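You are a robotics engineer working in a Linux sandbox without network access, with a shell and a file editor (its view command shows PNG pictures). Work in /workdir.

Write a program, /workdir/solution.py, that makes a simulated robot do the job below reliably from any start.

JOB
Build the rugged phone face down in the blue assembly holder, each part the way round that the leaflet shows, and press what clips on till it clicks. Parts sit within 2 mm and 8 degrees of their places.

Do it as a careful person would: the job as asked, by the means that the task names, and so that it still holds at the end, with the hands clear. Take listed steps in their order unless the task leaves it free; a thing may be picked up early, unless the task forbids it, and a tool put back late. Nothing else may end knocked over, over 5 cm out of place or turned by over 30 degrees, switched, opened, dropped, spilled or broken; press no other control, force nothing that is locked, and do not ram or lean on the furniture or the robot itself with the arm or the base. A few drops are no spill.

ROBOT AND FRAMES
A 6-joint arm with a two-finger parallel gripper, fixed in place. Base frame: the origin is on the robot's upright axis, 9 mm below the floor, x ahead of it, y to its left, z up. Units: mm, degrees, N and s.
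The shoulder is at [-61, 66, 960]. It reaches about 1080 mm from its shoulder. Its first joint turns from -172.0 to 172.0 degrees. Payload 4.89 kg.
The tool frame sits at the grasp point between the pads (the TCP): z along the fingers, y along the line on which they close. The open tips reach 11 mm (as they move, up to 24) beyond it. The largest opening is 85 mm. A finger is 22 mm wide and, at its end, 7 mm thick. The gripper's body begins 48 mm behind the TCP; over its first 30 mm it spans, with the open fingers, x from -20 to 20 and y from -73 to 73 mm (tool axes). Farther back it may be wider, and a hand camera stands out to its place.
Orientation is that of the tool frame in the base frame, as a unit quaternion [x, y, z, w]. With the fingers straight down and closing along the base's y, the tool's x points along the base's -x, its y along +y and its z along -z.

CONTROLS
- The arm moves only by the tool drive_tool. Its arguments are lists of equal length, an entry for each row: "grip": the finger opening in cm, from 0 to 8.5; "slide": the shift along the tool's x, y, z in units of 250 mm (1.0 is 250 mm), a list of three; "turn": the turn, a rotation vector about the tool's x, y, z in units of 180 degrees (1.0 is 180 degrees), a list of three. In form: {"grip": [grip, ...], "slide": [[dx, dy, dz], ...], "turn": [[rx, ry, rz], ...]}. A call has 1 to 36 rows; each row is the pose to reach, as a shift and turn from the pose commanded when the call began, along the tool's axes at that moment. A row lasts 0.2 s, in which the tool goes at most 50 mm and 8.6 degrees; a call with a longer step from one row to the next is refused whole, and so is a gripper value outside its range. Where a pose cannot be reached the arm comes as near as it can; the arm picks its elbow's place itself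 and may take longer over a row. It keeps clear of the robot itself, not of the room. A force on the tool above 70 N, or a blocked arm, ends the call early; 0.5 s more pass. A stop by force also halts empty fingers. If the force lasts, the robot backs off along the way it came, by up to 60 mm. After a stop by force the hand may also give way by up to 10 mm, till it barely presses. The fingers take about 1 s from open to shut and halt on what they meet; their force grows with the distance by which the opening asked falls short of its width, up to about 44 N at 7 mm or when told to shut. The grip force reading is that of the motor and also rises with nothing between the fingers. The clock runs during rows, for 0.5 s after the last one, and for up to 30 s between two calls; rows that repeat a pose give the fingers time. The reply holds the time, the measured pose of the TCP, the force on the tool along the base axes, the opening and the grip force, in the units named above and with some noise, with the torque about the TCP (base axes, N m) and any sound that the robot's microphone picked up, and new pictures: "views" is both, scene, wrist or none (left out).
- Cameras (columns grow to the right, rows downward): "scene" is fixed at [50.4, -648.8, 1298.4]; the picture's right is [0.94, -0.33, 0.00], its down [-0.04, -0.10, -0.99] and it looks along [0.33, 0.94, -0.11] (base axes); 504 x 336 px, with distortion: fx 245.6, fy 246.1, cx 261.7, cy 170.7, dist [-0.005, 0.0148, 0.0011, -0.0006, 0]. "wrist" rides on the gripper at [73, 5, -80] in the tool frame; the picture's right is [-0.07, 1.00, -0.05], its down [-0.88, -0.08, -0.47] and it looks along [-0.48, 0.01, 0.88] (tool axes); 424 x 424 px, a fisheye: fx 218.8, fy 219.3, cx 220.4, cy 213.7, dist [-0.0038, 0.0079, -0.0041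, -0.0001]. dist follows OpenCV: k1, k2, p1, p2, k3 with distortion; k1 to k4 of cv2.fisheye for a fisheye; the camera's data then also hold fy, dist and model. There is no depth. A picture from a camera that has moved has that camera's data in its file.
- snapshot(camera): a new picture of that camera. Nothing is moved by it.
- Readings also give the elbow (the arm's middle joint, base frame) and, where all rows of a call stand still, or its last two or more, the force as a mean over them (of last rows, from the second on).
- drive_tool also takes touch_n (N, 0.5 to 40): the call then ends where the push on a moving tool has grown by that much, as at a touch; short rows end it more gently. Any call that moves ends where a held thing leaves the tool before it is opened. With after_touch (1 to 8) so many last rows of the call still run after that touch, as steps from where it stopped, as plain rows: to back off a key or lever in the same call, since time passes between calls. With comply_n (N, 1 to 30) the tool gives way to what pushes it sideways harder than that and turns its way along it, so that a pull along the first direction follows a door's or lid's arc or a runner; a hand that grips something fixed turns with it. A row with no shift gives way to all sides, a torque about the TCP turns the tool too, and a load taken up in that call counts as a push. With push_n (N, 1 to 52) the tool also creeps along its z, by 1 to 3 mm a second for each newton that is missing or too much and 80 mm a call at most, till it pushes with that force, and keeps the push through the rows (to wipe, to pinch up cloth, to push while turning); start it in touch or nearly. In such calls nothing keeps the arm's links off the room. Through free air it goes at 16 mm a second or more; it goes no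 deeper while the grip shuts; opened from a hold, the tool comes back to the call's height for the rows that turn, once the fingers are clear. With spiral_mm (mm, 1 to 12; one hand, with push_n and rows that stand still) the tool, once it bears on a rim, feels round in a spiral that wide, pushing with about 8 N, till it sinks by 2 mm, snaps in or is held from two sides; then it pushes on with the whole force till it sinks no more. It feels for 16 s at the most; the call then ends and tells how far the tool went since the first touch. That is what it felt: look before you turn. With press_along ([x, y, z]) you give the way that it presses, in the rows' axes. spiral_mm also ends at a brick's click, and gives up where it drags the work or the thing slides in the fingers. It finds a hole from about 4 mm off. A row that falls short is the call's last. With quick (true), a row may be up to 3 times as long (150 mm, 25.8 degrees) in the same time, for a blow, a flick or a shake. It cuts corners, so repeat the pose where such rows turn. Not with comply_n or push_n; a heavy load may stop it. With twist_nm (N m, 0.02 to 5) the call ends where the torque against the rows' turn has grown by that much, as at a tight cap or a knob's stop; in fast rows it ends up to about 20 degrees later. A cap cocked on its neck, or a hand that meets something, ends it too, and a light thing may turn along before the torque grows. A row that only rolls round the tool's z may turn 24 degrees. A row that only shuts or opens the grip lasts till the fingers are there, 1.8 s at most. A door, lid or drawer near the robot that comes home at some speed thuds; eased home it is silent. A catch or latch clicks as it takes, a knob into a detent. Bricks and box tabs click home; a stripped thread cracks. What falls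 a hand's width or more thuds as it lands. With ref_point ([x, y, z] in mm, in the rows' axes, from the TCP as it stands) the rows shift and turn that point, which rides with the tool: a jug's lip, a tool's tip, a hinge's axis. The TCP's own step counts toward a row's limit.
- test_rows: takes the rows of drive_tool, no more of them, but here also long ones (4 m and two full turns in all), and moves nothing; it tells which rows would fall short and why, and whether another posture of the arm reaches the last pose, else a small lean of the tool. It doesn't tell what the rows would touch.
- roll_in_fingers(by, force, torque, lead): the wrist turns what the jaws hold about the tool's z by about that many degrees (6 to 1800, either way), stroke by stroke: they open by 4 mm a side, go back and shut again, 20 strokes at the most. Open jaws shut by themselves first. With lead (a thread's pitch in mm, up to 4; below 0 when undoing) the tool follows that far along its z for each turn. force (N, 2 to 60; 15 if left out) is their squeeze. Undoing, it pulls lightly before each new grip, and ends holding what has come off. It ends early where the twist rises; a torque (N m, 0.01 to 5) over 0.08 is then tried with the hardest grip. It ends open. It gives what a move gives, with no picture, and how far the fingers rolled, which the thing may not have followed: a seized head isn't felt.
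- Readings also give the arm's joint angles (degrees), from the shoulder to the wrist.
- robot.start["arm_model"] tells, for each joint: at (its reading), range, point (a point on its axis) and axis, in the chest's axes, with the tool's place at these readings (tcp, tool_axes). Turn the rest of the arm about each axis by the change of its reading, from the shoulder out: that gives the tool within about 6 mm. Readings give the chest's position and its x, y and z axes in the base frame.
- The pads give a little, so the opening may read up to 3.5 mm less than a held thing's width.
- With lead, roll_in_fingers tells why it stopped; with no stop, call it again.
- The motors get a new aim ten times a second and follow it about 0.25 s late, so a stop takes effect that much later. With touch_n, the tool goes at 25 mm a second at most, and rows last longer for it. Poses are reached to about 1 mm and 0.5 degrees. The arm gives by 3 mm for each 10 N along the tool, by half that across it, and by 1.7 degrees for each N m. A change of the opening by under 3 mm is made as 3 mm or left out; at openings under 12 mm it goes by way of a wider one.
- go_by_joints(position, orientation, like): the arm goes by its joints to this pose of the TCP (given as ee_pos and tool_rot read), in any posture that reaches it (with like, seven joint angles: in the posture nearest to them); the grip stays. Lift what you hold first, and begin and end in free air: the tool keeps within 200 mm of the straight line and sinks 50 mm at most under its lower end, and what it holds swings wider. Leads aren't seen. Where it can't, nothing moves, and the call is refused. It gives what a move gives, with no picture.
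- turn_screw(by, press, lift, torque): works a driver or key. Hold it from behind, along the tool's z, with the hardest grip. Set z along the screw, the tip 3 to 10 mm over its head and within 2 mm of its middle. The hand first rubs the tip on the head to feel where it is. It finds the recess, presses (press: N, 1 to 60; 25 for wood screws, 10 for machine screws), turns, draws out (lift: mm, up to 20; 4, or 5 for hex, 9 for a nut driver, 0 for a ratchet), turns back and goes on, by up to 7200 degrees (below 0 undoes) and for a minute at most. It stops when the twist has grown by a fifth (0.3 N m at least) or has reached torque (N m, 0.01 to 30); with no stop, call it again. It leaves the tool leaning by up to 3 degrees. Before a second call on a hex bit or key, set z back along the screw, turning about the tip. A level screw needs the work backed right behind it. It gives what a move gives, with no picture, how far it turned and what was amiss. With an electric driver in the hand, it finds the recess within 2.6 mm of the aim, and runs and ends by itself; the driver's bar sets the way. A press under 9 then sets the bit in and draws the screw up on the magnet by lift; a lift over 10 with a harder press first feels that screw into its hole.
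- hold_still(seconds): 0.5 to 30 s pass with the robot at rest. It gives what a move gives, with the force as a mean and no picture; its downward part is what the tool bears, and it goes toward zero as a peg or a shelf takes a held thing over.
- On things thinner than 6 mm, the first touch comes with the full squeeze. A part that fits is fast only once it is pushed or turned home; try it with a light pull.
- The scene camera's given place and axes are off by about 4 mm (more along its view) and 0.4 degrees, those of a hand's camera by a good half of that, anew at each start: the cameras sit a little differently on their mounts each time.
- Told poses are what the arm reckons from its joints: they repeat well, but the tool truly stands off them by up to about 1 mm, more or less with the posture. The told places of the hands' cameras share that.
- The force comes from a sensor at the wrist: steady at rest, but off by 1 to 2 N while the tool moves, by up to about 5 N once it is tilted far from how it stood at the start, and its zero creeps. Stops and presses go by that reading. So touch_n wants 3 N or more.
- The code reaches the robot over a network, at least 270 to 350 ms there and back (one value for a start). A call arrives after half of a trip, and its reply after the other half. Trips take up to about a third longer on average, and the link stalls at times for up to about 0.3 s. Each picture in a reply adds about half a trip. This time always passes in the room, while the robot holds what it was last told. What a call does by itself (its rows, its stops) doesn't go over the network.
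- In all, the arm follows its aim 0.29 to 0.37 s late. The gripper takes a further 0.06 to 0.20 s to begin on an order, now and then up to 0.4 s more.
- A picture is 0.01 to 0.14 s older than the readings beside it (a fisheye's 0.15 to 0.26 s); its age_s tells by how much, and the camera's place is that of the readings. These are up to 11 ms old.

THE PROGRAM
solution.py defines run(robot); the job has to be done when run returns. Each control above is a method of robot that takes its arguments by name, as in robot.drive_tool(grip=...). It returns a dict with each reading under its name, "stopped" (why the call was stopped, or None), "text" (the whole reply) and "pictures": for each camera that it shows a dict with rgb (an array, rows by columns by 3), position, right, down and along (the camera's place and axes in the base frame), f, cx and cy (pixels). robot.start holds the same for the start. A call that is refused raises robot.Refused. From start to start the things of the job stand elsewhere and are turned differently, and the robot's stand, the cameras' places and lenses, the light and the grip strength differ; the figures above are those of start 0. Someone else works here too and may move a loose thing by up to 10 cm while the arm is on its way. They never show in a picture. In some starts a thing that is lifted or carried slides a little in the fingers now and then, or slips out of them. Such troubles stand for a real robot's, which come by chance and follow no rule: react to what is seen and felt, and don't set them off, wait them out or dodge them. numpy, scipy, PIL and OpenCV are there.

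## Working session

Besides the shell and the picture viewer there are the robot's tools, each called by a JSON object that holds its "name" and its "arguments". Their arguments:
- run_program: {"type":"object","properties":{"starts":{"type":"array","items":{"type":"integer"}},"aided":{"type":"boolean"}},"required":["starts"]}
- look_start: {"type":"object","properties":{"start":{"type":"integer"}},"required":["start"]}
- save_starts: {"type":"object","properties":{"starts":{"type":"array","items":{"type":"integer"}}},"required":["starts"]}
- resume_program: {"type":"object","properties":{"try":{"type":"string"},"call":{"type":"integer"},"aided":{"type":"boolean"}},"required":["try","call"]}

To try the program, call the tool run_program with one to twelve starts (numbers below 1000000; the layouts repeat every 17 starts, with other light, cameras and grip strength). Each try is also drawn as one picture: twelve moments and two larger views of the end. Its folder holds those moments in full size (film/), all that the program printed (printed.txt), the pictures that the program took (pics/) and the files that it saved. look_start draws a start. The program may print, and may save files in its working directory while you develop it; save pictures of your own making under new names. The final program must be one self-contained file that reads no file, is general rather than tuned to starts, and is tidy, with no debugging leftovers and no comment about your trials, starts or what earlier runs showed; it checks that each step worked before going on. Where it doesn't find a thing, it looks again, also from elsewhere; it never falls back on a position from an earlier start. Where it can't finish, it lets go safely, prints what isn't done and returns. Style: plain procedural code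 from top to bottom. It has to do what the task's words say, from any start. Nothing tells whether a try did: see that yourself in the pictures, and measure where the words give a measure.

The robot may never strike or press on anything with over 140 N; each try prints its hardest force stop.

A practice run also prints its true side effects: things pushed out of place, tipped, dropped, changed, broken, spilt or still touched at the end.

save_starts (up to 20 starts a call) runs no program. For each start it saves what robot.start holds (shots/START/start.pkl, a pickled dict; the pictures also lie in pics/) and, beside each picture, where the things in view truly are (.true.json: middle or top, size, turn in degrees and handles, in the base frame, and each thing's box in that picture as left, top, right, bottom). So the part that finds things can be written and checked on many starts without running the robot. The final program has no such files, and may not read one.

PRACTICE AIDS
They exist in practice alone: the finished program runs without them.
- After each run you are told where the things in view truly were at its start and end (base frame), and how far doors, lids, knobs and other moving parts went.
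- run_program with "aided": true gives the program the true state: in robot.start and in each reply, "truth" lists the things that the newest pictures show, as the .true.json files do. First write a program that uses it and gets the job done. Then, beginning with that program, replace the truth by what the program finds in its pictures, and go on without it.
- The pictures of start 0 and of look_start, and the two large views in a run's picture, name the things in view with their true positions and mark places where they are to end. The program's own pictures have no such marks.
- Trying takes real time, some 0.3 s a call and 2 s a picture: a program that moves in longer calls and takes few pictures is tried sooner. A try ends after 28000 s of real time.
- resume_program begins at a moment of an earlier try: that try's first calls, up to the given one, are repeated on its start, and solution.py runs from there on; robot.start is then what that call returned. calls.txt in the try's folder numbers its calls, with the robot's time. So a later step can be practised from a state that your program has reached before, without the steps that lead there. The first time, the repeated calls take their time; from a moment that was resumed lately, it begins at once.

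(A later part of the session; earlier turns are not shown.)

```bash
cd /workdir && cat src/d_job.py
```

```text
# ---------------------------------------------------------------- the holder

STACK = ('holder', 'screen', 'frame', 'logic', 'link', 'shell')


def find_holder():
    """Finds the holder, and by it the kit's scale and the camera's true place and colour cast."""
    for x, y in ((600, 340), (600, 160), (600, 520), (600, -20), (480, 700), (480, 340), (480, -200)):
        bench = pose(ARM['chest'] + (x, y, -210))
        H = spot_holder(look_down(bench[:3, 3] + (0, 0, 340)), shifted(bench, (60, 0, 0)))
        if H is None:
            continue
        views = [look_down(H[:3, 3] + (-20, dy, 230)) for dy in (-40, 20, 80)]
        H = spot_holder(views[1], H)
        if H is None:
            continue
        H, quality = fit(views, SHAPES['holder'], H, SLIDE + SINK + TURN + SCALE, softnesses=(4, 2))
        if quality > 0.6 and 0.8 < KIT['scale'] < 1.2:
            return measure_holder(min(H, H @ pose(yaw=180), key=lambda T: -T[0, 1]))
        KIT['scale'] = 1.0
    return False


def measure_holder(H):
    views = []
    for side, lean, place in ((180, (0, 0), (-70, 0, 55)), (180, (0, 0), (-10, 0, 55)), (270, (0, 0), (-10, 0, 55)),
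                              (270, (0, 25), (-40, 0, 60)), (270, (0, 0), (-75, 35, 55)), (270, (25, 0), (-70, -20, 65)),
                              (270, (-25, 0), (-70, 20, 65)), (360, (0, 0), (-70, 0, 55)), (360, (0, 0), (-10, 0, 55))):
        T = H @ pose(yaw=side) @ pose(place) @ DOWN @ twist([0, 0, 0, *np.radians(lean), 0])
        go(within_reach(T), rest=1)
        views.append(look())
    shape = SHAPES['holder']
    H, _ = fit(views, shape, H, SLIDE + SINK + TURN + SCALE + MOUNT, softnesses=(3,))
    H = max(H, H @ pose(yaw=180), key=lambda T: sum(compare(view, [(shape, T)], 0, 1.5)[2] for view in views))
    plate = H @ fingers_at((0, 0, 0), 0, 0)
    go(raised(plate, 15), grip=0, rest=4)
    H = raised(H, touch(plate))
    go(raised(plate, 30))
    H, quality = fit(views, shape, H, SLIDE + TURN + SCALE + MOUNT)
    blocks = [plan_view(view, H @ pose(sized(b[1], b[2], b[7])), 1, 1, 0.5) for view in views for b in shape if b[0] == 'white']
    white = np.median(np.concatenate([image[seen > 0] for image, seen, _ in blocks]), 0)
    CAMERA['cast'] = white / white.mean()
    KIT['holder'] = H
    return quality > 0.6


def seat(step):
    return KIT.get(step.on, KIT['holder']) @ pose(sized(*step.at))


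def assembly(name):
    """The shape of a part together with what has been built onto it."""
    shape, rim = list(SHAPES[name]), max(block[7] for block in SHAPES[name])
    for step in KIT['built']:
        if step.on == name and step.name not in ('screen', 'frame', 'link'):
            x, y, z = step.at
            shape += [(b[0], b[1] + x, b[2] + y, *b[3:6], min(max(b[6] + z, rim), max(b[6:8]) + z), b[7] + z) for b in assembly(step.name)]
    return shape


def phone(focus=None):
    """What stands in the holder, as the things under the part in focus and the things over it."""
    stack = [name for name in ('holder', 'screen', 'frame') if name in KIT]
    things = [(assembly(name), KIT[name]) for name in stack]
    link = [(SHAPES['link'], KIT['link'])] if 'link' in KIT and 'shell' not in KIT else []
    if focus in stack:
        return things[:stack.index(focus)], link
    return things, link


def on_holder(points):
    return (abs(apply(inv(KIT['holder']), points))[..., :2] < sized(*SHAPES['holder'][0][3:5]) / 2).all(-1)


def standing(points):
    """How high the holder and what is built so far stand at these points; beside them, the bench."""
    z = np.full(len(points), KIT['holder'][2, 3] + sized(SHAPES['holder'][0][6]))
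    for shape, T in sum(phone(), []):
        local = apply(inv(T), points)[:, :2] / KIT['scale']
        for block in shape:
            z[(2 * abs(local - block[1:3]) < block[3:5]).all(1)] = T[2, 3] + sized(block[7])
    return z


def realign(view, name, held=()):
    """Corrects the known pose of a thing in the holder by the view, and with it those of the things on top."""
    under, over = phone(name)
    before = KIT[name]
    T, _ = fit([view], assembly(name), before, SLIDE + TURN, under, [*over, *held], (0,))
    if apart(T, before) < 2.5:
        KIT.update({each: T @ inv(before) @ KIT[each] for each in STACK[STACK.index(name):] if each in KIT})

# ---------------------------------------------------------------- planning a grasp


Grasp = namedtuple('Grasp', 'point side width lean', defaults=[0])  # in the part's axes, as fingers_at takes them


def turns(name, P):
    """The poses in which the part looks and fits as it does in P."""
    return [P @ pose(yaw=yaw) for yaw in range(0, 360, max(30, 360 // SYMMETRY.get(name, 1)))]


def pinches(name):
    """The ways to pinch a part, square on or askew: the side, the width between the fingers, and the skew."""
    return [(side + skew, (width + 8 * abs(np.sin(np.radians(skew)))) / np.cos(np.radians(skew)), abs(skew))
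            for side, width in zip((90, 0, 270, 180), sized(*SHAPES[name][0][3:5] * 2))
            for skew in (range(-21, 22, 7) if name in ('logic', 'battery') else (0,))
            if width < 70 and ('link' not in name or side % 180)]


def leaned(name, P, grasp):
    """The grasp, leaned as far as the arm needs to reach it, with its lowest edge so much deeper; or None."""
    x, y, z = grasp.point
    for lean in sorted(range(-20, 51, 2), key=abs):
        low = max(z - 11 * abs(np.sin(np.radians(lean))), min(z, -3.6 if large(name) else 0.4))
        option = grasp._replace(point=(x, y, low), lean=lean)
        if reachable(P @ fingers_at(*option), raised(P @ fingers_at(*option), 36)):
            return option
    return None


def can_seat(step, grasp):
    """Whether the arm can seat the part with this grasp, rather than only bring it nearer."""
    upright = abs(grasp.lean) <= dict(screen=16, frame=16, logic=0, link=0).get(step.name, 8)
    return upright and (grasp.side - step.side) % 180 == 0 and reachable(raised(seat(step) @ fingers_at(*grasp), 30))


def plan_grasp(step, P):
    """The pose of a part on a pedestal, turned to suit the arm, and the grasp for it; or None if it is out of reach."""
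    point = (*sized(*step.hold), sized(step.edge) - step.depth)
    ways = [(step.side, sized(step.width), 0), (step.side + 180, sized(step.width), 2)]
    if step.hold == (0, 0):
        ways += [(side, width, 20 + skew / 2) for side, width, skew in pinches(step.name)]
    plans = []
    for U in turns(step.name, P):
        for side, width, cost in ways:
            grasp = leaned(step.name, U, Grasp(point, side, width))
            if grasp:
                strain = abs(posture(U @ fingers_at(*grasp))[1]) / 100 + max(grasp.lean / 4, -grasp.lean / 3)
                if SYMMETRY.get(step.name) == 4:  # a square part goes in as it is laid out, not crosswise
                    strain += 10 * round((U[:3, 0] @ KIT['layout'][:3, 1]) ** 2)
                plans.append((strain + (cost if can_seat(step, grasp) else max(cost, 19)), U, grasp))
    return min(plans, key=first)[1:] if plans else None


def clutter(views, name, P, places):
    """How much stands at these places round the part (in its axes): on the holder as built, elsewhere by the edges seen."""
    block = sized(*SHAPES[name][0][1:5])
    points = apply(P, lifted(places[(abs(places - block[:2]) > block[2:] / 2 + 3).any(1)], height(name) / 2))
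    columns = points + np.array([[(0, 0, z)] for z in (0, 5, 10)])
    edges = [cv2.remap(view['edges'], np.float32(pixels(view, apply(inv(eye(view)), columns))), None, cv2.INTER_LINEAR)
             for view in views]
    return np.where(on_holder(points), standing(points) > points[:, 2], np.median(edges, 0).max(0)).mean()


def plan_rescue(name, P, views, tried):
    """For a part that lies anywhere, the untried grasp with the most room: its drawbacks, the part's pose, the grasp."""
    x, y, w, h, _, _, edge = sized(*SHAPES[name][0][1:])
    low = -3 if large(name) and 'link' not in name else min(0, edge - 4.5)
    plans = [(np.inf, P, None)]
    for U in turns(name, P)[:3]:
        for side, width, skew in pinches(name):
            feet = [(u, finger * (width / 2 + v), 0) for u in range(-13, 14) for v in range(-1, 14) for finger in BOTH]
            for shift in np.linspace(-1, 1, 5) * max(8, (w + h - width) / 4):
                grasp = leaned(name, U, Grasp(apply(pose((x, y, low), side), (shift, 0, 0)), side, width))
                if grasp:
                    T = U @ fingers_at(*grasp)
                    crowded = clutter(views, name, U, apply(pose(grasp.point, side), feet)[:, :2])
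                    again = sum(np.exp(-(apart(T, S) / 8) ** 2) * (T[:3, 1] @ S[:3, 1]) ** 8 for S in tried)
                    strain = abs(shift) / 800 + (skew + abs(grasp.lean)) / 300 + abs(posture(T)[1]) / 2e4 + T[2, 1] ** 2
                    plans.append((crowded + 0.2 * again + strain, U, grasp))
    return min(plans, key=first)

# ---------------------------------------------------------------- finding a part on its pedestal


# Stations of the camera, from the holder's middle.
PARTS_BOARD = tuple((-40, y, 210) for y in (150, 215, 280, 340))
MODULE_BOARD = tuple((x, y, 165) for x in (-110, -30, 50) for y in (-130, -205, -280))
WHOLE_BENCH = tuple((x, y, 210) for x in (-100, 10) for y in range(-200, 420, 100))
PEDESTAL = 3.5  # about how far the parts on the boards lie above the holder's plate


def board_of(name):
    return PARTS_BOARD if large(name) else MODULE_BOARD


def survey(stations):
    return [dict(look_down(KIT['holder'][:3, 3] + station), station=station) for station in stations]


def blank_out(views, name, P):
    """From now on, the views don't count where they show this thing."""
    for view in views:
        uv = np.clip(pixels(view, apply(inv(eye(view)) @ P, edge_points(SHAPES[name]))), -2e3, 2e3)
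        cv2.fillConvexPoly(clear_pixels(view), cv2.convexHull(np.int32(uv.round())), 0)


def rival_likeness(view, name, P):
    """How much the place looks like another small part that is still to be built in."""
    rivals = {step.name for step in STEPS if step not in KIT['built']} - {name, *LARGE} if extent(name) < SMALL else ()
    return max([0] + [spot(view, rival, [P], 3 if extent(rival) < SMALL else 11)[0][0] for rival in rivals])


def candidates(name, views):
    """Places where the part may lie, the likeliest first: its merit, its pose and the two views that show it best."""
    level, radius = KIT['holder'][2, 3] + sized(PEDESTAL), 165 if large(name) else 110
    sightings = [(score - (apart(eye(view), P) / radius) ** 2 / 12, P)
                 for view in views for score, P in spot(view, name, [at_height(eye(view), level)], radius, 6)]
    places = []
    for _, P in sorted(sightings, key=first, reverse=True):
        if len(places) < 8 and all(apart(P, Q) > 15 for Q in places):
            places.append(P)
    ranked = []
    for place, *spots in zip(places, *[spot(view, name, places, 6) for view in views]):
        nearest = np.argsort([apart(eye(view), place) + 1e3 * (score == UNSEEN) for view, (score, _) in zip(views, spots)])
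        a, b = sorted(nearest[:4], key=lambda k: -spots[k][0])[:2]
        own, P = spots[a]
        merit = (own + max(0, spots[b][0])) / 2 + 2 * min(0.1, own - rival_likeness(views[a], name, P))
        ranked.append((merit, P, [views[a], views[b]]))
    return sorted(ranked, key=first, reverse=True)


def look_over(T):
    """A picture from nearly straight above what the fingers would hold in the pose T."""
    back = -T[:3, 0] * (1, 1, 0) / np.hypot(*T[:2, 0])
    poses = [shifted(raised(T, 33), way * back) for way in (45, 30, 15, 0)]
    travel(next((U for U in poses if reachable(U)), poses[-1]), grip=85, rest=2)
    return look()


def look_at_seat(step):
    return look_over(seat(step) @ fingers_at((0, 28, 0), -90, 0))


def level_of(step, P, grasp):
    """The height of the part's underside: as felt before nearby on its board, or else felt on its top now."""
    felt = KIT['levels'].setdefault(board_of(step.name), [])
    for Q in felt[::-1]:
        if not large(step.name) or apart(P, Q) < 250 and abs(P - Q)[2, 3] < 2.5:
            return Q[2, 3]
    point = sized(*step.feel[0]) if step.clips and step.feel else (0, 0, height(step.name))
    top = P @ fingers_at(point, grasp.side, 0, grasp.lean)
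    go(raised(top, 16), grip=0, rest=5)
    felt.append(raised(P, touch(top, 8, 10)))
    go(raised(ARM['aim'], 16), stride=8)
    return felt[-1][2, 3]


def fit_either_way(views, name, P, free, under=()):
    """Fits the part as it lies in P and, if that makes a difference, end for end; gives the better fit."""
    free += TURN * (SYMMETRY.get(name) != ROUND)
    fits = [fit(views, SHAPES[name], P @ pose(yaw=yaw), free, under) for yaw in (0, 180)[:2 - (name in SYMMETRY)]]
    return max(fits, key=second)


def inspect(step, P, far_views=None):
    """Looks closely at a place. If the part lies there on a pedestal, gives its pose and the grasp for it.

    Without views from farther off, the height of P is taken as known.
    """
    name, shape = step.name, SHAPES[step.name]
    free = SLIDE + TURN * (SYMMETRY.get(name) != ROUND)
    plan = plan_grasp(step, P)
    if plan is None:
        return None
    above = look_over(plan[0] @ fingers_at(*plan[1]))
    score, P = spot(above, name, [P], 12)[0]
    if score < max(0.15 if extent(name) < SMALL else 0.43, rival_likeness(above, name, P) - 0.08):
        return None
    P, quality = fit_either_way([above], name, P, SLIDE)
    plan = plan_grasp(step, P)
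    if quality < 0.6 or plan is None:
        return None
    P, grasp = plan
    if far_views:
        P, _ = fit(far_views + [above], shape, P, SLIDE + SINK, softnesses=(2, 1))
        if abs(P - plan[0])[2, 3] > (22 if large(name) else 5.5):
            return None
        P, _ = fit([above], shape, at_height(P, level_of(step, P, grasp)), free)
    go(raised(P @ fingers_at(*grasp), 14), grip=grasp.width + 25, rest=3)
    beside = look()
    Q, quality = fit([beside], shape, P, SLIDE)
    if quality < 0.4 or apart(P, Q) > 2.5:
        return None
    return fit([above, beside], shape, P, free, softnesses=(0,))[0], grasp


def find(step):
    """Looks for the part on its board: where the last views of it suggest, then in new views, then from elsewhere.

    Gives its pose and the grasp for it; failing that, the likeliest place and None.
    """
    board = board_of(step.name)
    for attempt, stations in enumerate((board, board, np.add(board, (-20, 25, 10)))):
        if attempt or board not in KIT['surveys']:
            KIT['surveys'][board] = survey(stations)
            blank_out(KIT['surveys'][board], 'holder', KIT['holder'])
        ranked = candidates(step.name, KIT['surveys'][board])
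        for merit, P, pair in ranked[:1 + 2 * attempt]:
            if merit < 0.3:
                break
            if not large(step.name):  # should the part fall on its way, it will stand out against these views
                KIT['route'] = survey(np.linspace((0, 50, 160), (*(P - KIT['holder'])[:2, 3], 160), 4))
< truncated lines 307-362 >
...iew in views])
    if face + ' on its top' in SHAPES:
        quality += np.clip(0.4 * (markings(face, P, views) - 0.2), -0.1, 0.1)
    possible = -3 < P[2, 3] - standing(P[None, :3, 3])[0] < 35 and P[2, 2] > 0.55 and apart(P, middle) < 1.5 * radius
    return possible * (quality + max(0, own)) / 2, P


def whereabouts(name, last, trust):
    """Where a part that has gone astray may have its middle, as a place, a radius and what speaks for it."""
    yield raised(last, height(name) / 2), 18, trust
    if not large(name):
        for views in (KIT['route'], KIT['surveys'][MODULE_BOARD], KIT['outset']):
            yield from ((P, 4 + extent(name) / 2, np.clip(strength - 0.5, 0, 0.35)) for strength, P in changes(views))
    for stations in (stations_round(name, ARM.get('released', last)) if large(name) else MODULE_BOARD, WHOLE_BENCH):
        views = survey(stations)
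        ranked = sorted((entry for face in FACES[name][:1 + large(name)] for entry in candidates(face, views)), key=first)
        yield from ((P, 18 if large(name) else 10, 0) for merit, P, _ in ranked[:-4:-1] if merit > 0.3)


def track_down(name, last, trust):
    """Searches until it is sure of the part, or else takes the best: the face it lies on, its pose and views of it."""
    best = (0.45, None)
    for middle, radius, bonus in whereabouts(name, last, trust):
        views = [dict(view, edges=(edge_directions(blur(view['rgb'], 0.8)) ** 2).sum(-1))
                 for view in survey(stations_round(name, middle))]
        for face in FACES[name]:
            certainty, P = size_up(face, middle, radius, views)
            best = max(best, (certainty + bonus, (face, P, views)), key=first)
        if best[0] > 0.68:
            break
    return best[1]

# ---------------------------------------------------------------- moving a part


def holding(grasp):
    return abs(ARM['gap'] - grasp.width) < min(4, 1 + 0.12 * grasp.width)


def let_go(grasp):
    ARM['released'] = ARM['at']
    go(grip=max(grasp.width + 4, ARM['gap'] + 4, 12.3), rest=3)
    go(raised(ARM['aim'], 15), stride=5)


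def pick(name, P, grasp):
    """Takes hold of the part. Gives its pose in the tool's axes, or None."""
    G = fingers_at(*grasp)
    if apart(ARM['aim'], P @ G) > 10:
        travel(at_height(P @ G, max(KIT['holder'][2, 3] + 55, (P @ G)[2, 3] + 15)), grip=grasp.width + 7, rest=3)
    free, unloaded = go(raised(P @ G, 10), grip=grasp.width + 7, rest=2, touch_n=4), ARM['push']
    if free and go(P @ G, stride=2, touch_n=4):
        settle(P @ G, (0.8, 0.8, 0.25), unloaded)
    off = (inv(P) @ ARM['at'] - G)[:3, 3]
    off -= G[:3, 1] * (G[:3, 1] @ off)  # the fingers centre the part between them
    if grasp.point[2] + off[2] < max(sized(SHAPES[name][0][7]) - 1.2, 1.5):
        go(grip=grasp.width - 6, rest=3)
        if holding(grasp) and go(raised(ARM['aim'], 12), stride=6) and holding(grasp):
            return inv(shifted(G, off))
        go(grip=max(grasp.width + 7, 12.3), rest=3)
    go(raised(ARM['aim'], 30), stride=8)
    return None


def carry(step, grasp, T):
    clearance = max(19, (seat(step) - KIT['holder'])[2, 3] + (25 if step.name == 'link' else 13))
    return travel(T, clearance, stride=20, rest=2) and holding(grasp)


def put_aside(step, face, grasp, held):
    """Lays the part on the spare pedestal, turned so that the arm can take it well from there. Gives its pose."""
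    def cost(P):
        T, plan = P @ inv(held), plan_grasp(step, P)
        return (not reachable(T, raised(T, 30)), not (plan and can_seat(step, plan[1])),
                abs((yaw_of(inv(KIT['spare']) @ P) + 90) % 180 - 90) + abs(posture(T)[1] - posture(ARM['aim'])[1]) / 6)

    ways = [KIT['spare'] @ pose(yaw=yaw) for yaw in range(-18, 19, 6)] if face in LARGE else [tipping_place()]
    P = min((U @ pose(yaw=yaw) for U in ways for yaw in (0, 180 * (face != 'link upside down'))), key=cost)
    if carry(step, grasp, raised(P @ inv(held), 10)):
        go(raised(P @ inv(held), -2), stride=1, touch_n=3)
    let_go(grasp)
    return P


def tipping_place():
    """The spare pedestal, with its y the way in which the arm can point with its fingers nearly level."""
    return pose(KIT['spare'][:3, 3], np.degrees(np.arctan2(KIT['holder'][1, 3], KIT['holder'][0, 3])) - 5)


def tip_over(face, P):
    """Rolls a part a quarter turn along its y: takes it with the fingers nearly level, sets it down with them upright."""
    width, length = sized(*SHAPES[face][0][3:5])
    grasp = Grasp((0, 7.5 - length / 2, 0), 90, width, 62)
    T = tipping_place() @ fingers_at((0, 7, 0), 90, width, -np.clip(2.7 * (length - 5.5), 0, 22))
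    if pick(face, P, grasp) is not None and go(raised(ARM['aim'], 12), raised(T, 22), raised(T, 12)):
        go(T, stride=1, touch_n=3)
        let_go(grasp)
    go(raised(T, 30))
    return tipping_place()


def lay_over(face, P):
    """Stands the link on its white end, leaning past upright, and lays it on over as its plug pivots in the fingers."""
    x, y, width = sized(*SHAPES[face][0][1:4])
    grasp, pivot, place = Grasp((x, y + 5, 0), 90, width, 62), pose((x, y, 4)), pose(KIT['spare'][:3, 3], 90)
    held = pick(face, P, grasp)
    if held is not None:
        arc = [place @ twist([0, -30, 2, -2.05 - a, 0, 0]) @ pose(sized(0, -34, -2))
               @ pivot @ twist([0, 0, 0, 2 * a, 0, 0]) @ inv(held @ pivot) for a in np.linspace(0, 0.97, 20)]
        go(raised(ARM['aim'], 70), raised(arc[0], 25))
        go(*arc, stride=4)
        let_go(grasp)
    return place


def drag_clear(face, P, views, tried):
    """Drags a light part under the shut fingers, in the untried way that gives it the most room. Gives where to."""
    top = apply(P, (0, 0, sized(SHAPES[face][-1][7])))
    P, reach = pose(P[:3, 3], yaw_of(P)), int(min(SMALL, extent(face))) + 8
    disc = [(x, y) for x in range(-reach, reach + 1) for y in range(-reach, reach + 1) if np.hypot(x, y) < reach]

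    def drawbacks(way):
        again = sum(np.exp(-apart(P @ pose(way), Q) ** 2 / (way @ way)) for Q in tried)
        return clutter(views, face, raised(P, -4 * large(face)), disc + sized(*SHAPES[face][0][1:3]) + way[:2]) + again

    way = min(((22 if large(face) else 14) * pose(yaw=yaw)[:3, 0] for yaw in range(0, 360, 20)), key=drawbacks)
    T = min((fingers_at(top, yaw_of(P) + side, 0) for side in (0, 180)), key=lambda T: abs(posture(T)[1]))
    travel(raised(T, 30), grip=0, rest=5)
    touch(T, 15, 3)
    go(ARM['aim'], shifted(ARM['aim'], P[:3, :3] @ way), stride=2, push_n=3)
    go(raised(ARM['aim'], 30), stride=8)
    return P @ pose(0.7 * way)


def rub(radius):
    """Slides what is under the fingers round a small circle, pressing lightly, so that it finds its recess."""
    A = ARM['aim']
    circle = [shifted(A, (radius * np.cos(a), radius * np.sin(a), 0)) for a in np.arange(18) * np.pi / 8]
    drive([A] * 2 + circle + [A] * 3, push_n=4)


def place(step, grasp, held):
    """Brings the part over its seat, aims by a last look, and sets it in. Tells whether it got there."""
    name, fills_holder = step.name, step.width > 52
    hover = 8.5 if fills_holder or name == 'link' else 6.5
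    if not carry(step, grasp, raised(seat(step) @ inv(held), 13 if step.on == 'shell' else hover)):
        let_go(grasp)
        return False
    view = look()
    U = hand(view) @ held
    if fills_holder:
        U, _ = fit([view], SHAPES[name], U, SLIDE + TURN, sum(phone(), []))
    for base in ('holder',) + (() if fills_holder else ('frame',) if step.on == 'logic' else (step.on,)):
        realign(view, base, [(SHAPES[name], U)])
    S = seat(step)
    T = pose(S[:3, 3], yaw_of(S) - yaw_of(U)) @ shifted(hand(view), -U[:3, 3])
    ARM['clicked'] = False
    settle(raised(T, hover - 1), (0.18, 0.18, 1), ARM['push'])
    if name in DROPS:
        go(raised(ARM['aim'], DROPS[name] - (ARM['at'] - T)[2, 3]), stride=0.8)
    else:
        go(raised(ARM['aim'], -hover - 4), stride=0.8, touch_n=3)
        for radius in (0.8, 1.4):
            if holding(grasp) and not step.clips and step.edge > 4 and (ARM['at'] - T)[2, 3] > 1.2:
                rub(radius)
        go(rest=5, push_n=1.5)
    let_go(grasp)
    return True

# ---------------------------------------------------------------- pressing and checking


def tops(step, side):
    """Poses of the shut fingers on the seated part."""
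    points = [sized(*point) for point in step.feel] or [(*sized(*step.hold), height(step.name))]
    leans = [PRESS_LEANS.get(step.name, 0) * np.cos(np.radians(side - step.side)), 0]
    return [seat(step) @ fingers_at(point, side, 0, lean) for point, lean in zip(points, leans)]


def lies_flat(T):
    """Feels whether the part lies down in its recess, and helps it in if it rides on the rim."""
    go(raised(T, 10), grip=0, rest=4)
    proud = touch(T)
    for radius in (1.2, 2.2):
        if 0.9 < proud < 3:
            rub(radius)
            proud = (ARM['at'] - T)[2, 3]
    go(raised(ARM['aim'], 12), stride=6)
    return -1.5 < proud < 0.9


def clicks_home(T):
    """Presses the part, harder by degrees, until it clicks; but not while it stands too high to be on its clips."""
    go(raised(T, 12), grip=0, rest=4)
    proud = touch(T, 6)
    for radius in (0, 1.2, 2.2):
        if radius and -1.5 < proud < 4:
            rub(radius)
            proud = (ARM['at'] - T)[2, 3]
        for force in (8, 13, 19, 26, 34, 43, 52):
            if ARM['clicked'] or not -1.5 < proud < 1.9 + radius / 4 or not bear_down(force):
                break
        bear_down(3)
        proud = (ARM['at'] - T)[2, 3]
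        if ARM['clicked']:
            break
    go(raised(ARM['aim'], 15), stride=5)
    return ARM['clicked'] or -1.5 < proud < 0.2


def lies_straight(step, side):
    """The link may swing aside as it drops in. Looks where it lies, and slides it to its seat under the shut fingers."""
    shape, middle = SHAPES[step.name], fingers_at(sized(1.55, -10, 5.2), side, 0)
    for attempt in range(7):
        view = look_at_seat(step)
        rough = spot(view, step.name, [seat(step)], 15)[0][1]
        P, quality = max((fit([view], shape, rough @ pose((0, along, 0)), SLIDE + TURN, sum(phone(), []))
                          for along in range(-6, 7, 2)), key=second)
        for base in ('frame', step.on):
            realign(view, base, [(shape, P)])
        plug, tail = (apart(P @ end, seat(step) @ end) for end in (pose(sized(*block[1:3], 0)) for block in shape[:2]))
        if quality < 0.58 or max(plug, tail) > 25:
            break
        if max(plug, 0.7 * tail) < 0.9 + 0.1 * attempt:
            return True
        go(raised(P @ middle, 14), grip=0, rest=5)
        touch(P @ middle, 8)
        go(ARM['aim'], seat(step) @ inv(P) @ ARM['aim'], stride=1, rest=3, push_n=3)
        go(raised(ARM['aim'], 12), stride=6)
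    return False


def seated(step, side):
    if step.name == 'link' and not lies_straight(step, side):
        return False
    top, *others = tops(step, side)
    return (clicks_home if step.clips else lies_flat)(top) and all(map(lies_flat, others))

# ---------------------------------------------------------------- the job


def retrieve(step, last):
    """Brings a part that has gone astray onto the spare pedestal, right way up. Gives its pose and the grasp, or None."""
    tried, drags = [], []
    for attempt in range(15):
        sighting = track_down(step.name, last, 0.2 * (attempt > 0))
        if sighting is None:
            break
        face, last, views = sighting
        spare = KIT.setdefault('spare', pose(last[:3, 3], yaw_of(last)))
        if apart(last, spare) < 16 and abs(last - spare)[2, 3] < 3:
            P = at_height(pose(last[:3, 3], yaw_of(last)), spare[2, 3])
            askew, P = min(((abs(yaw_of(inv(tipping_place()) @ U)), U) for U in turns(face, P)), key=first)
            plan = inspect(step, P) if face == step.name else None
            if plan:
                return plan
            if face != step.name and askew < 20:
                last = lay_over(face, last) if large(face) else tip_over(face, P)
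                continue
        drawbacks, P, grasp = plan_rescue(face, last, views, tried)
        if grasp is None:
            break
        if drawbacks > 0.06 + 0.08 * len(drags) and (step.name == 'link' or not large(face)):
            last = drag_clear(face, P, views, drags)
            drags.append(last)
            continue
        held = pick(face, P, grasp)
        tried.append(P @ fingers_at(*grasp))
        if held is not None:
            last = put_aside(step, face, grasp, held)
    return None


def install(step, P, grasp):
    """Builds in the part that lies in the pose P. If it is lost or misses its seat, retrieves it and starts over."""
    if grasp:
        if step.name in ('screen', 'frame'):
            KIT['spare'] = P
        blank_out(KIT['route'] + KIT['outset'] + KIT['surveys'][board_of(step.name)], step.name, P)
    plan = grasp and (P, grasp)
    for _ in range(6):
        plan = plan or retrieve(step, P)
        if plan is None:
            break
        (P, grasp), plan = plan, None
        held = pick(step.name, P, grasp)
        if held is not None and not can_seat(step, grasp):
            P = put_aside(step, step.name, grasp, held)
            plan = inspect(step, P)
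        elif held is not None and place(step, grasp, held):
            if seated(step, grasp.side):
                return True
            P = seat(step)
    return False


def record(step):
    KIT[step.name] = seat(step)
    KIT['built'].append(step)


def build():
    if not find_holder():
        return
    # The lens guard gives the level and the turn of the module board; a touch might tip a smaller part over.
    KIT['layout'], _ = find(next(step for step in STEPS if step.name == 'guard'))
    KIT['outset'] = KIT['surveys'][MODULE_BOARD]
    for step in STEPS:
        if step.name == 'shell':
            loose = [other for other in KIT['built'] if not other.clips and not other.feel and not large(other.name)]
            if not all(seated(other, other.side) or install(other, seat(other), None) for other in loose):
                return
        if step.on == 'logic':  # this board has play in its bay, and fingers that hold a part will hide it
            view = look_at_seat(step._replace(at=(0, 0, 0)))
            realign(view, 'frame')
            realign(view, 'logic')
        if not install(step, *find(step)):
            return
        record(step)


def run(robot):
    begin(robot)
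    try:
        build()
    except robot.Refused as refusal:
        print('The robot refused a move:', refusal)
    if ARM['gap'] > ARM['grip'] + 3:
        go(raised(ARM['aim'], -80), stride=2, touch_n=3)
        go(grip=ARM['gap'] + 6, rest=3)
    go(raised(ARM['aim'], 80), stride=20)
    left = [step.name for step in STEPS if step not in KIT['built']]
    print('Not built in: ' + ', '.join(left) if left else 'The phone is built.')
```

```bash
cd /workdir && sed -n 300,365p src/d_job.py && cat src/z_hook.py
```

```text
            blank_out(KIT['surveys'][board], 'holder', KIT['holder'])
        ranked = candidates(step.name, KIT['surveys'][board])
        for merit, P, pair in ranked[:1 + 2 * attempt]:
            if merit < 0.3:
                break
            if not large(step.name):  # should the part fall on its way, it will stand out against these views
                KIT['route'] = survey(np.linspace((0, 50, 160), (*(P - KIT['holder'])[:2, 3], 160), 4))
            plan = inspect(step, P, pair)
            if plan:
                return plan
    return ranked[0][1], None

# ---------------------------------------------------------------- finding a part that has gone astray


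def stations_round(name, P):
    x, y = (P - KIT['holder'])[:2, 3]
    return [(min(x + dx, 85), y + dy, 190 if large(name) else 140) for dx, dy in ((0, 0), (-50, 0), (0, 55), (50, 0), (0, -35))]


def changes(references):
    """Looks again from where the reference views were taken; gives the small things that are new, as (strength, middle)."""
    pairs = list(zip(references, survey([view['station'] for view in references])))
    middle = pose(np.mean([eye(view)[:3, 3] for view in references], 0))
    layers, places = [], []
    for z in KIT['holder'][2, 3] + np.arange(-8, 26, 3):
        change, count = 0, 0
        for pair in pairs:
            (old, seen, points), (new, seen_now, _) = [plan_view(view, at_height(middle, z), 280, 1, 0.8) for view in pair]
            near = np.linalg.norm((points - eye(pair[0])[:3, 3])[..., :2], axis=-1) < 130
            seen = cv2.erode(seen * seen_now * near, np.ones((5, 5)))
            difference = np.sqrt(new) - np.sqrt(old * new[seen > 0].mean() / old[seen > 0].mean())
            change, count = change + seen * np.clip(abs(difference).max(-1) - 0.3, 0, 1), count + seen
        layers.append(blur(change / np.maximum(count, 2), 3))
        places.append(points)
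    best = np.max(layers, 0)
    peaks = np.argwhere((best == cv2.dilate(best, np.ones((21, 21)))) & (best > max(0.12, best.max() / 2)))
    found = [(best[i, j], pose(places[np.argmax([layer[i, j] for layer in layers])][i, j])) for i, j in peaks]
    return sorted(found, key=first, reverse=True)[:3]


def markings(name, P, views):
    """How much of the misfit on a part's top goes when its markings are drawn on it: next to none if it lies on its top."""
    body, marks = (SHAPES[name][:1], P), (SHAPES[name][1:], P)
    return 1 - np.median([(1 - compare(view, [body, marks], 1, 0)[2]) / (1 - compare(view, [marks, body], 0, 0)[2])
                          for view in views])


def size_up(face, middle, radius, views):
    """How sure it is that a part lies on this face near the place, at whatever height and slant, and its pose."""
    shape, under = SHAPES[face], sum(phone(), [])
    P = pose(middle[:3, 3] - (0, 0, height(face) / 2))
    starts = [spot(views[0], face, [P], radius)[0][1]]
    if not large(face):
        starts += [P @ pose(yaw=yaw) for yaw in range(0, 360 // SYMMETRY.get(face, 1), 45)]
    fits = [fit(views[:1], shape, Q, SLIDE + TURN * (SYMMETRY.get(face) != ROUND), under, softnesses=(2, 1)) for Q in starts]
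    P, _ = fit(views, shape, max(fits, key=lambda result: result[1] - (apart(result[0], P) > radius))[0], SLIDE + SINK,
               under, softnesses=(3, 1.5))
    P, quality = fit_either_way(views, face, P, SLIDE + SINK, under)
    aslant = fit_either_way(views, face, P, SLIDE + SINK + TILT, under)
    if large(face) or aslant[1] > quality + 0.04:
        P, quality = aslant
    own = np.median([spot(view, face, [P], 2.5)[0][0] for view in views])
    if face + ' on its top' in SHAPES:
        quality += np.clip(0.4 * (markings(face, P, views) - 0.2), -0.1, 0.1)
    possible = -3 < P[2, 3] - standing(P[None, :3, 3])[0] < 35 and P[2, 2] > 0.55 and apart(P, middle) < 1.5 * radius

# ==== DEV HOOK
import pickle as _pk, sys as _sys, time as _time, os as _os
cv2.setNumThreads(1)
np.set_printoptions(precision=2, suppress=True, linewidth=200)
DBG = dict(calls=0, log=open('log.txt', 'w'), t0=_time.time(), dropped=[], drop=None, truth=None)
def log(*a): print('#', *a, file=DBG['log'], flush=True)
def _stack(k=2):
    fr = _sys._getframe(k); st = []
    while fr and fr.f_code.co_name not in ('run', 'build', 'install', '_install', '<module>'): st.append(fr.f_code.co_name); fr = fr.f_back
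    return '/'.join([x for x in st[::-1] if x not in ('drive', 'go', 'look', '_w', '<listcomp>', 'find', '_carry', 'bear_down')])
class Spy:
    def __init__(s, r): s.r = r; s.start = r.start; s.Refused = r.Refused
    def __getattr__(s, n):
        def f(**kw):
            st = _stack(); forced = False
            if DBG['drop'] is not None and 'carry' in st:
                way = np.linalg.norm(np.diff([[0, 0, 0]] + kw['slide'], axis=0), axis=1).cumsum()
                k = int(np.searchsorted(way, DBG['drop'] * way[-1])); DBG['drop'] = None; forced = True
                kw = {key: v[:k + 2] for key, v in kw.items()}; kw['grip'] = [g if i < k else min(8.5, ARM['gap'] / 10 + .6) for i, g in enumerate(kw['grip'])]
            r = getattr(s.r, n)(**kw); DBG['calls'] += 1
            if forced: r = dict(r, stopped='forced', text='FORCED left the tool measured one')
            if r.get('heard'): DBG['f'] = kw.get('push_n', 0)
            if n == 'snapshot':
                DBG['truth'] = r.get('truth')
                _pk.dump(dict(r['pictures'][kw['camera']], truth=r.get('truth'), gap=ARM['gap'], at=ARM['at'], CAMERA=CAMERA, KIT=_kit(), where=st), open('p%04d.pkl' % DBG['calls'], 'wb'))
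                print(DBG['calls'], st, 'PIC', file=DBG['log'], flush=True)
            elif 'ee_pos' in r:
                extra = [l for l in r['text'].split('\n') if l.split(':')[0] not in ('time_s','ee_pos','tool_rot','wrist_force','mean force','moment','finger_gap','grasp_force','joint angles','elbow','chest position','chest axes','stops so far') and not l.startswith('joints allow')]
                extra = ' | '.join(extra).replace("the force on the tool changed by as much as was asked; the commanded pose now lies on the row's line, as far along as the tool got", 'TOUCH')
                print(DBG['calls'], st, r['time_s'], {k: v for k, v in kw.items() if k not in ('grip', 'slide', 'turn')} or '', r['ee_pos'], 'F', r.get('mean force') or r['wrist_force'], 'gap %.1f' % (10 * kw.get('grip', [0])[-1]), r['finger_gap'], r['grasp_force'], extra, file=DBG['log'], flush=True)
            return r
        return f
def _kit(): return dict(KIT, built=len(KIT['built']), surveys={}, route=[])
def _tilt(T): return np.degrees(np.arccos(min(1, T[2, 2])))
def _b(T): return '(%.1f %.1f %.1f y%.1f)' % (*T[:3, 3], yaw_of(T))
def _h(T): return '(%.0f %.0f %.0f)' % tuple((T - KIT['holder'])[:3, 3])
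def _d(T): return '(%.2f %.2f %.2f y%.1f)' % (*T[:3, 3], yaw_of(T))
def _wrap(name, say):
    f = globals()[name]
    def _w(*a, **k):
        r = f(*a, **k); t = say(r, *a, **k)
        if t: log(t)
        return r
    globals()[name] = _w
_wrap('look', lambda v: v.update(truth=DBG['truth']))
_wrap('fit', lambda r, v, s, T, free, *a, **k: 'fit%d%s q%.2f' % (len(v), _d(inv(T) @ r[0]), r[1]))
NAMES = dict(screen='screen', frame='mid frame', ear='ear sp', selfie='selfie', motor='coin', port='port board', ringer='ringer', logic='logic', large='large cam', wide='wide cam', reader='reader', shield='shield', battery='phone battery', link='link', shell='back shell', guard='guard', bumper='bumper')
def _true(name, T, views):
    ts = [(apply(inv(T), t['centre']) - (0, 0, height(name) / 2), t) for v in views for t in v['truth'] or [] if NAMES[name.split()[0]] in t['name']]
    return min(ts, key=lambda e: np.linalg.norm(e[0])) if ts else (None, None)
class Abort(Exception): pass
_wrap('size_up', lambda r, face, *a: DBG.update(sz=max(r[0], DBG['sz'] if ' ' in face else 0)) or 'sz %s%.2f' % (face.split()[-1][0] if ' ' in face else 'U', r[0]))
_wrap('changes', lambda r, v: '@%d CH %s' % (DBG['calls'], ' '.join('%.2f' % s + _h(P) for s, P in r)))
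def _tracked(r, name, *a):
    if r is None: return '@%d NOTFOUND' % DBG['calls']
    off, t = _true(r[0], r[1], r[2])
    if t is None and DBG['sz'] > .8: return '@%d TRACK? %s%s' % (DBG['calls'], r[0].split()[-1], _h(r[1]))
    if t is None or np.linalg.norm(off) > 12:
        log('@%d TRACK FALSE %s%s' % (DBG['calls'], r[0], _h(r[1])))
        if DROP: raise Abort
        return
    return '@%d TRACK %s%s t%.0f/%d err%.0f' % (DBG['calls'], r[0].split()[-1], _h(r[1]), _tilt(r[1]), t['tilt'], np.linalg.norm(off))
_wrap('track_down', _tracked)
_wrap('tip_over', lambda r, *a: '@%d TIP' % DBG['calls'])
_wrap('put_aside', lambda r, *a: '@%d ASIDE' % DBG['calls'])
def _inhand(r, view, base, held=()):
    if base != 'holder': return
    s, T = held[0]; name = [n for n in SHAPES if SHAPES[n] is s][0]; off, t = _true(name, T, [view])
    if t is None: return
    dy = (t['yaw'] - yaw_of(T) + 45) % 90 - 45 if SYMMETRY.get(name) != ROUND else 0
    if name == 'link': off += (0.8, 0, 3.3)
    if abs(off).max() > 2.4 or t['tilt'] > 4 or abs(dy) > 2: return 'SLID true %s y%.0f tilt %s' % (np.round(off, 1), dy, t['tilt'])
_wrap('realign', _inhand)
_wrap('spot', lambda r, v, n, p, radius, *a: radius == 12 and _sys._getframe(2).f_code.co_name == 'inspect' and 'spot %.2f' % r[0][0])
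_wrap('candidates', lambda r, *a: '@%d cands %s' % (DBG['calls'], ' '.join('%.2f' % c[0] + _h(c[1]) for c in r[:3])))
_g = lambda r: 's%d l%d' % (r[1].side, r[1].lean)
_wrap('inspect', lambda r, *a: '@%d ' % DBG['calls'] + ('REJECT' if r is None else 'plan %s %s' % (_b(r[0]), _g(r))))
_wrap('plan_rescue', lambda r, *a: 'NOPLAN' if r[2] is None else 'rescue %s at %.0f %.0f c%.2f' % (_g(r[1:]), *r[2].point[:2], r[0]))
_wrap('drag_clear', lambda r, *a: '@%d DRAG' % DBG['calls'])
_wrap('touch', lambda r, *a: 'touch %.2f' % r)
_wrap('rub', lambda r, x: 'RUB %.1f' % x)
_wrap('pick', lambda r, *a: '@%d PICKFAIL' % DBG['calls'] if r is None else 'picked gap %.1f' % ARM['gap'])
_wrap('place', lambda r, *a: '@%d ' % DBG['calls'] + ('placed' if r else 'LOST'))
_wrap('lies_flat', lambda r, *a: not r and 'NOTFLAT')
_wrap('clicks_home', lambda r, *a: 'click%s' % DBG.get('f') if r else 'NOCLICK')
def _save(name):
    _pk.dump((_kit(), CAMERA, {k: ARM[k] for k in ('aim', 'grip', 'chest')}, DBG['calls']), open('state_%d.pk' % DBG['calls'], 'wb'))
    return 'STATE %s %d wall %.0f cpu %.0f' % (name, DBG['calls'], _time.time() - DBG['t0'], _time.process_time())
_wrap('record', lambda r, s: _save(s.name))
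_wrap('find_holder', lambda r: 'holder %s s%.3f ' % (_b(KIT['holder']), KIT['scale']) + _save('holder') if r else 'NOHOLDER')
_c = carry
def _carry(step, grasp, T):
    if step not in DBG['dropped'] and DBG['rng'].random() < DROP and (DROP < 1 or step.name not in LARGE): DBG['drop'] = DBG['rng'].random(); DBG['dropped'].append(step)
    return _c(step, grasp, T)
carry = _carry
_run = run
def run(robot):
    DBG['rng'] = np.random.default_rng(int(robot.start['pictures']['wrist']['rgb'].sum()))
    _i = install
    def _install(s, *a):
        try: ok = _i(s, *a)
        except Abort: ok = False
        return ok or log('GAVEUP') or DROP > 0 and s.name not in ('screen', 'frame', 'logic', 'shell')
    globals()['install'] = _install
    _r = record
    def _record(s):
        _r(s)
        if len(KIT['built']) >= COUNT: raise SystemExit
    globals()['record'] = _record
    try: _run(Spy(robot))
    except SystemExit: pass
    except Exception as e:
        import traceback; log('CRASH', repr(e)[:150], [(f.name, f.lineno) for f in traceback.extract_tb(e.__traceback__)][-4:])
_wrap('lay_over', lambda r, *a: '@%d TOPPLE' % DBG['calls'])
_wrap('lies_straight', lambda r, *a: not r and 'NOTSTRAIGHT')
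_wrap('realign', lambda r, v, base, held=(): base == 'logic' and ('link' + _d(inv(seat(STEPS[13])) @ held[0][1]) if held else 'board' + _d(inv(seat(STEPS[7])) @ KIT['logic'])))
```

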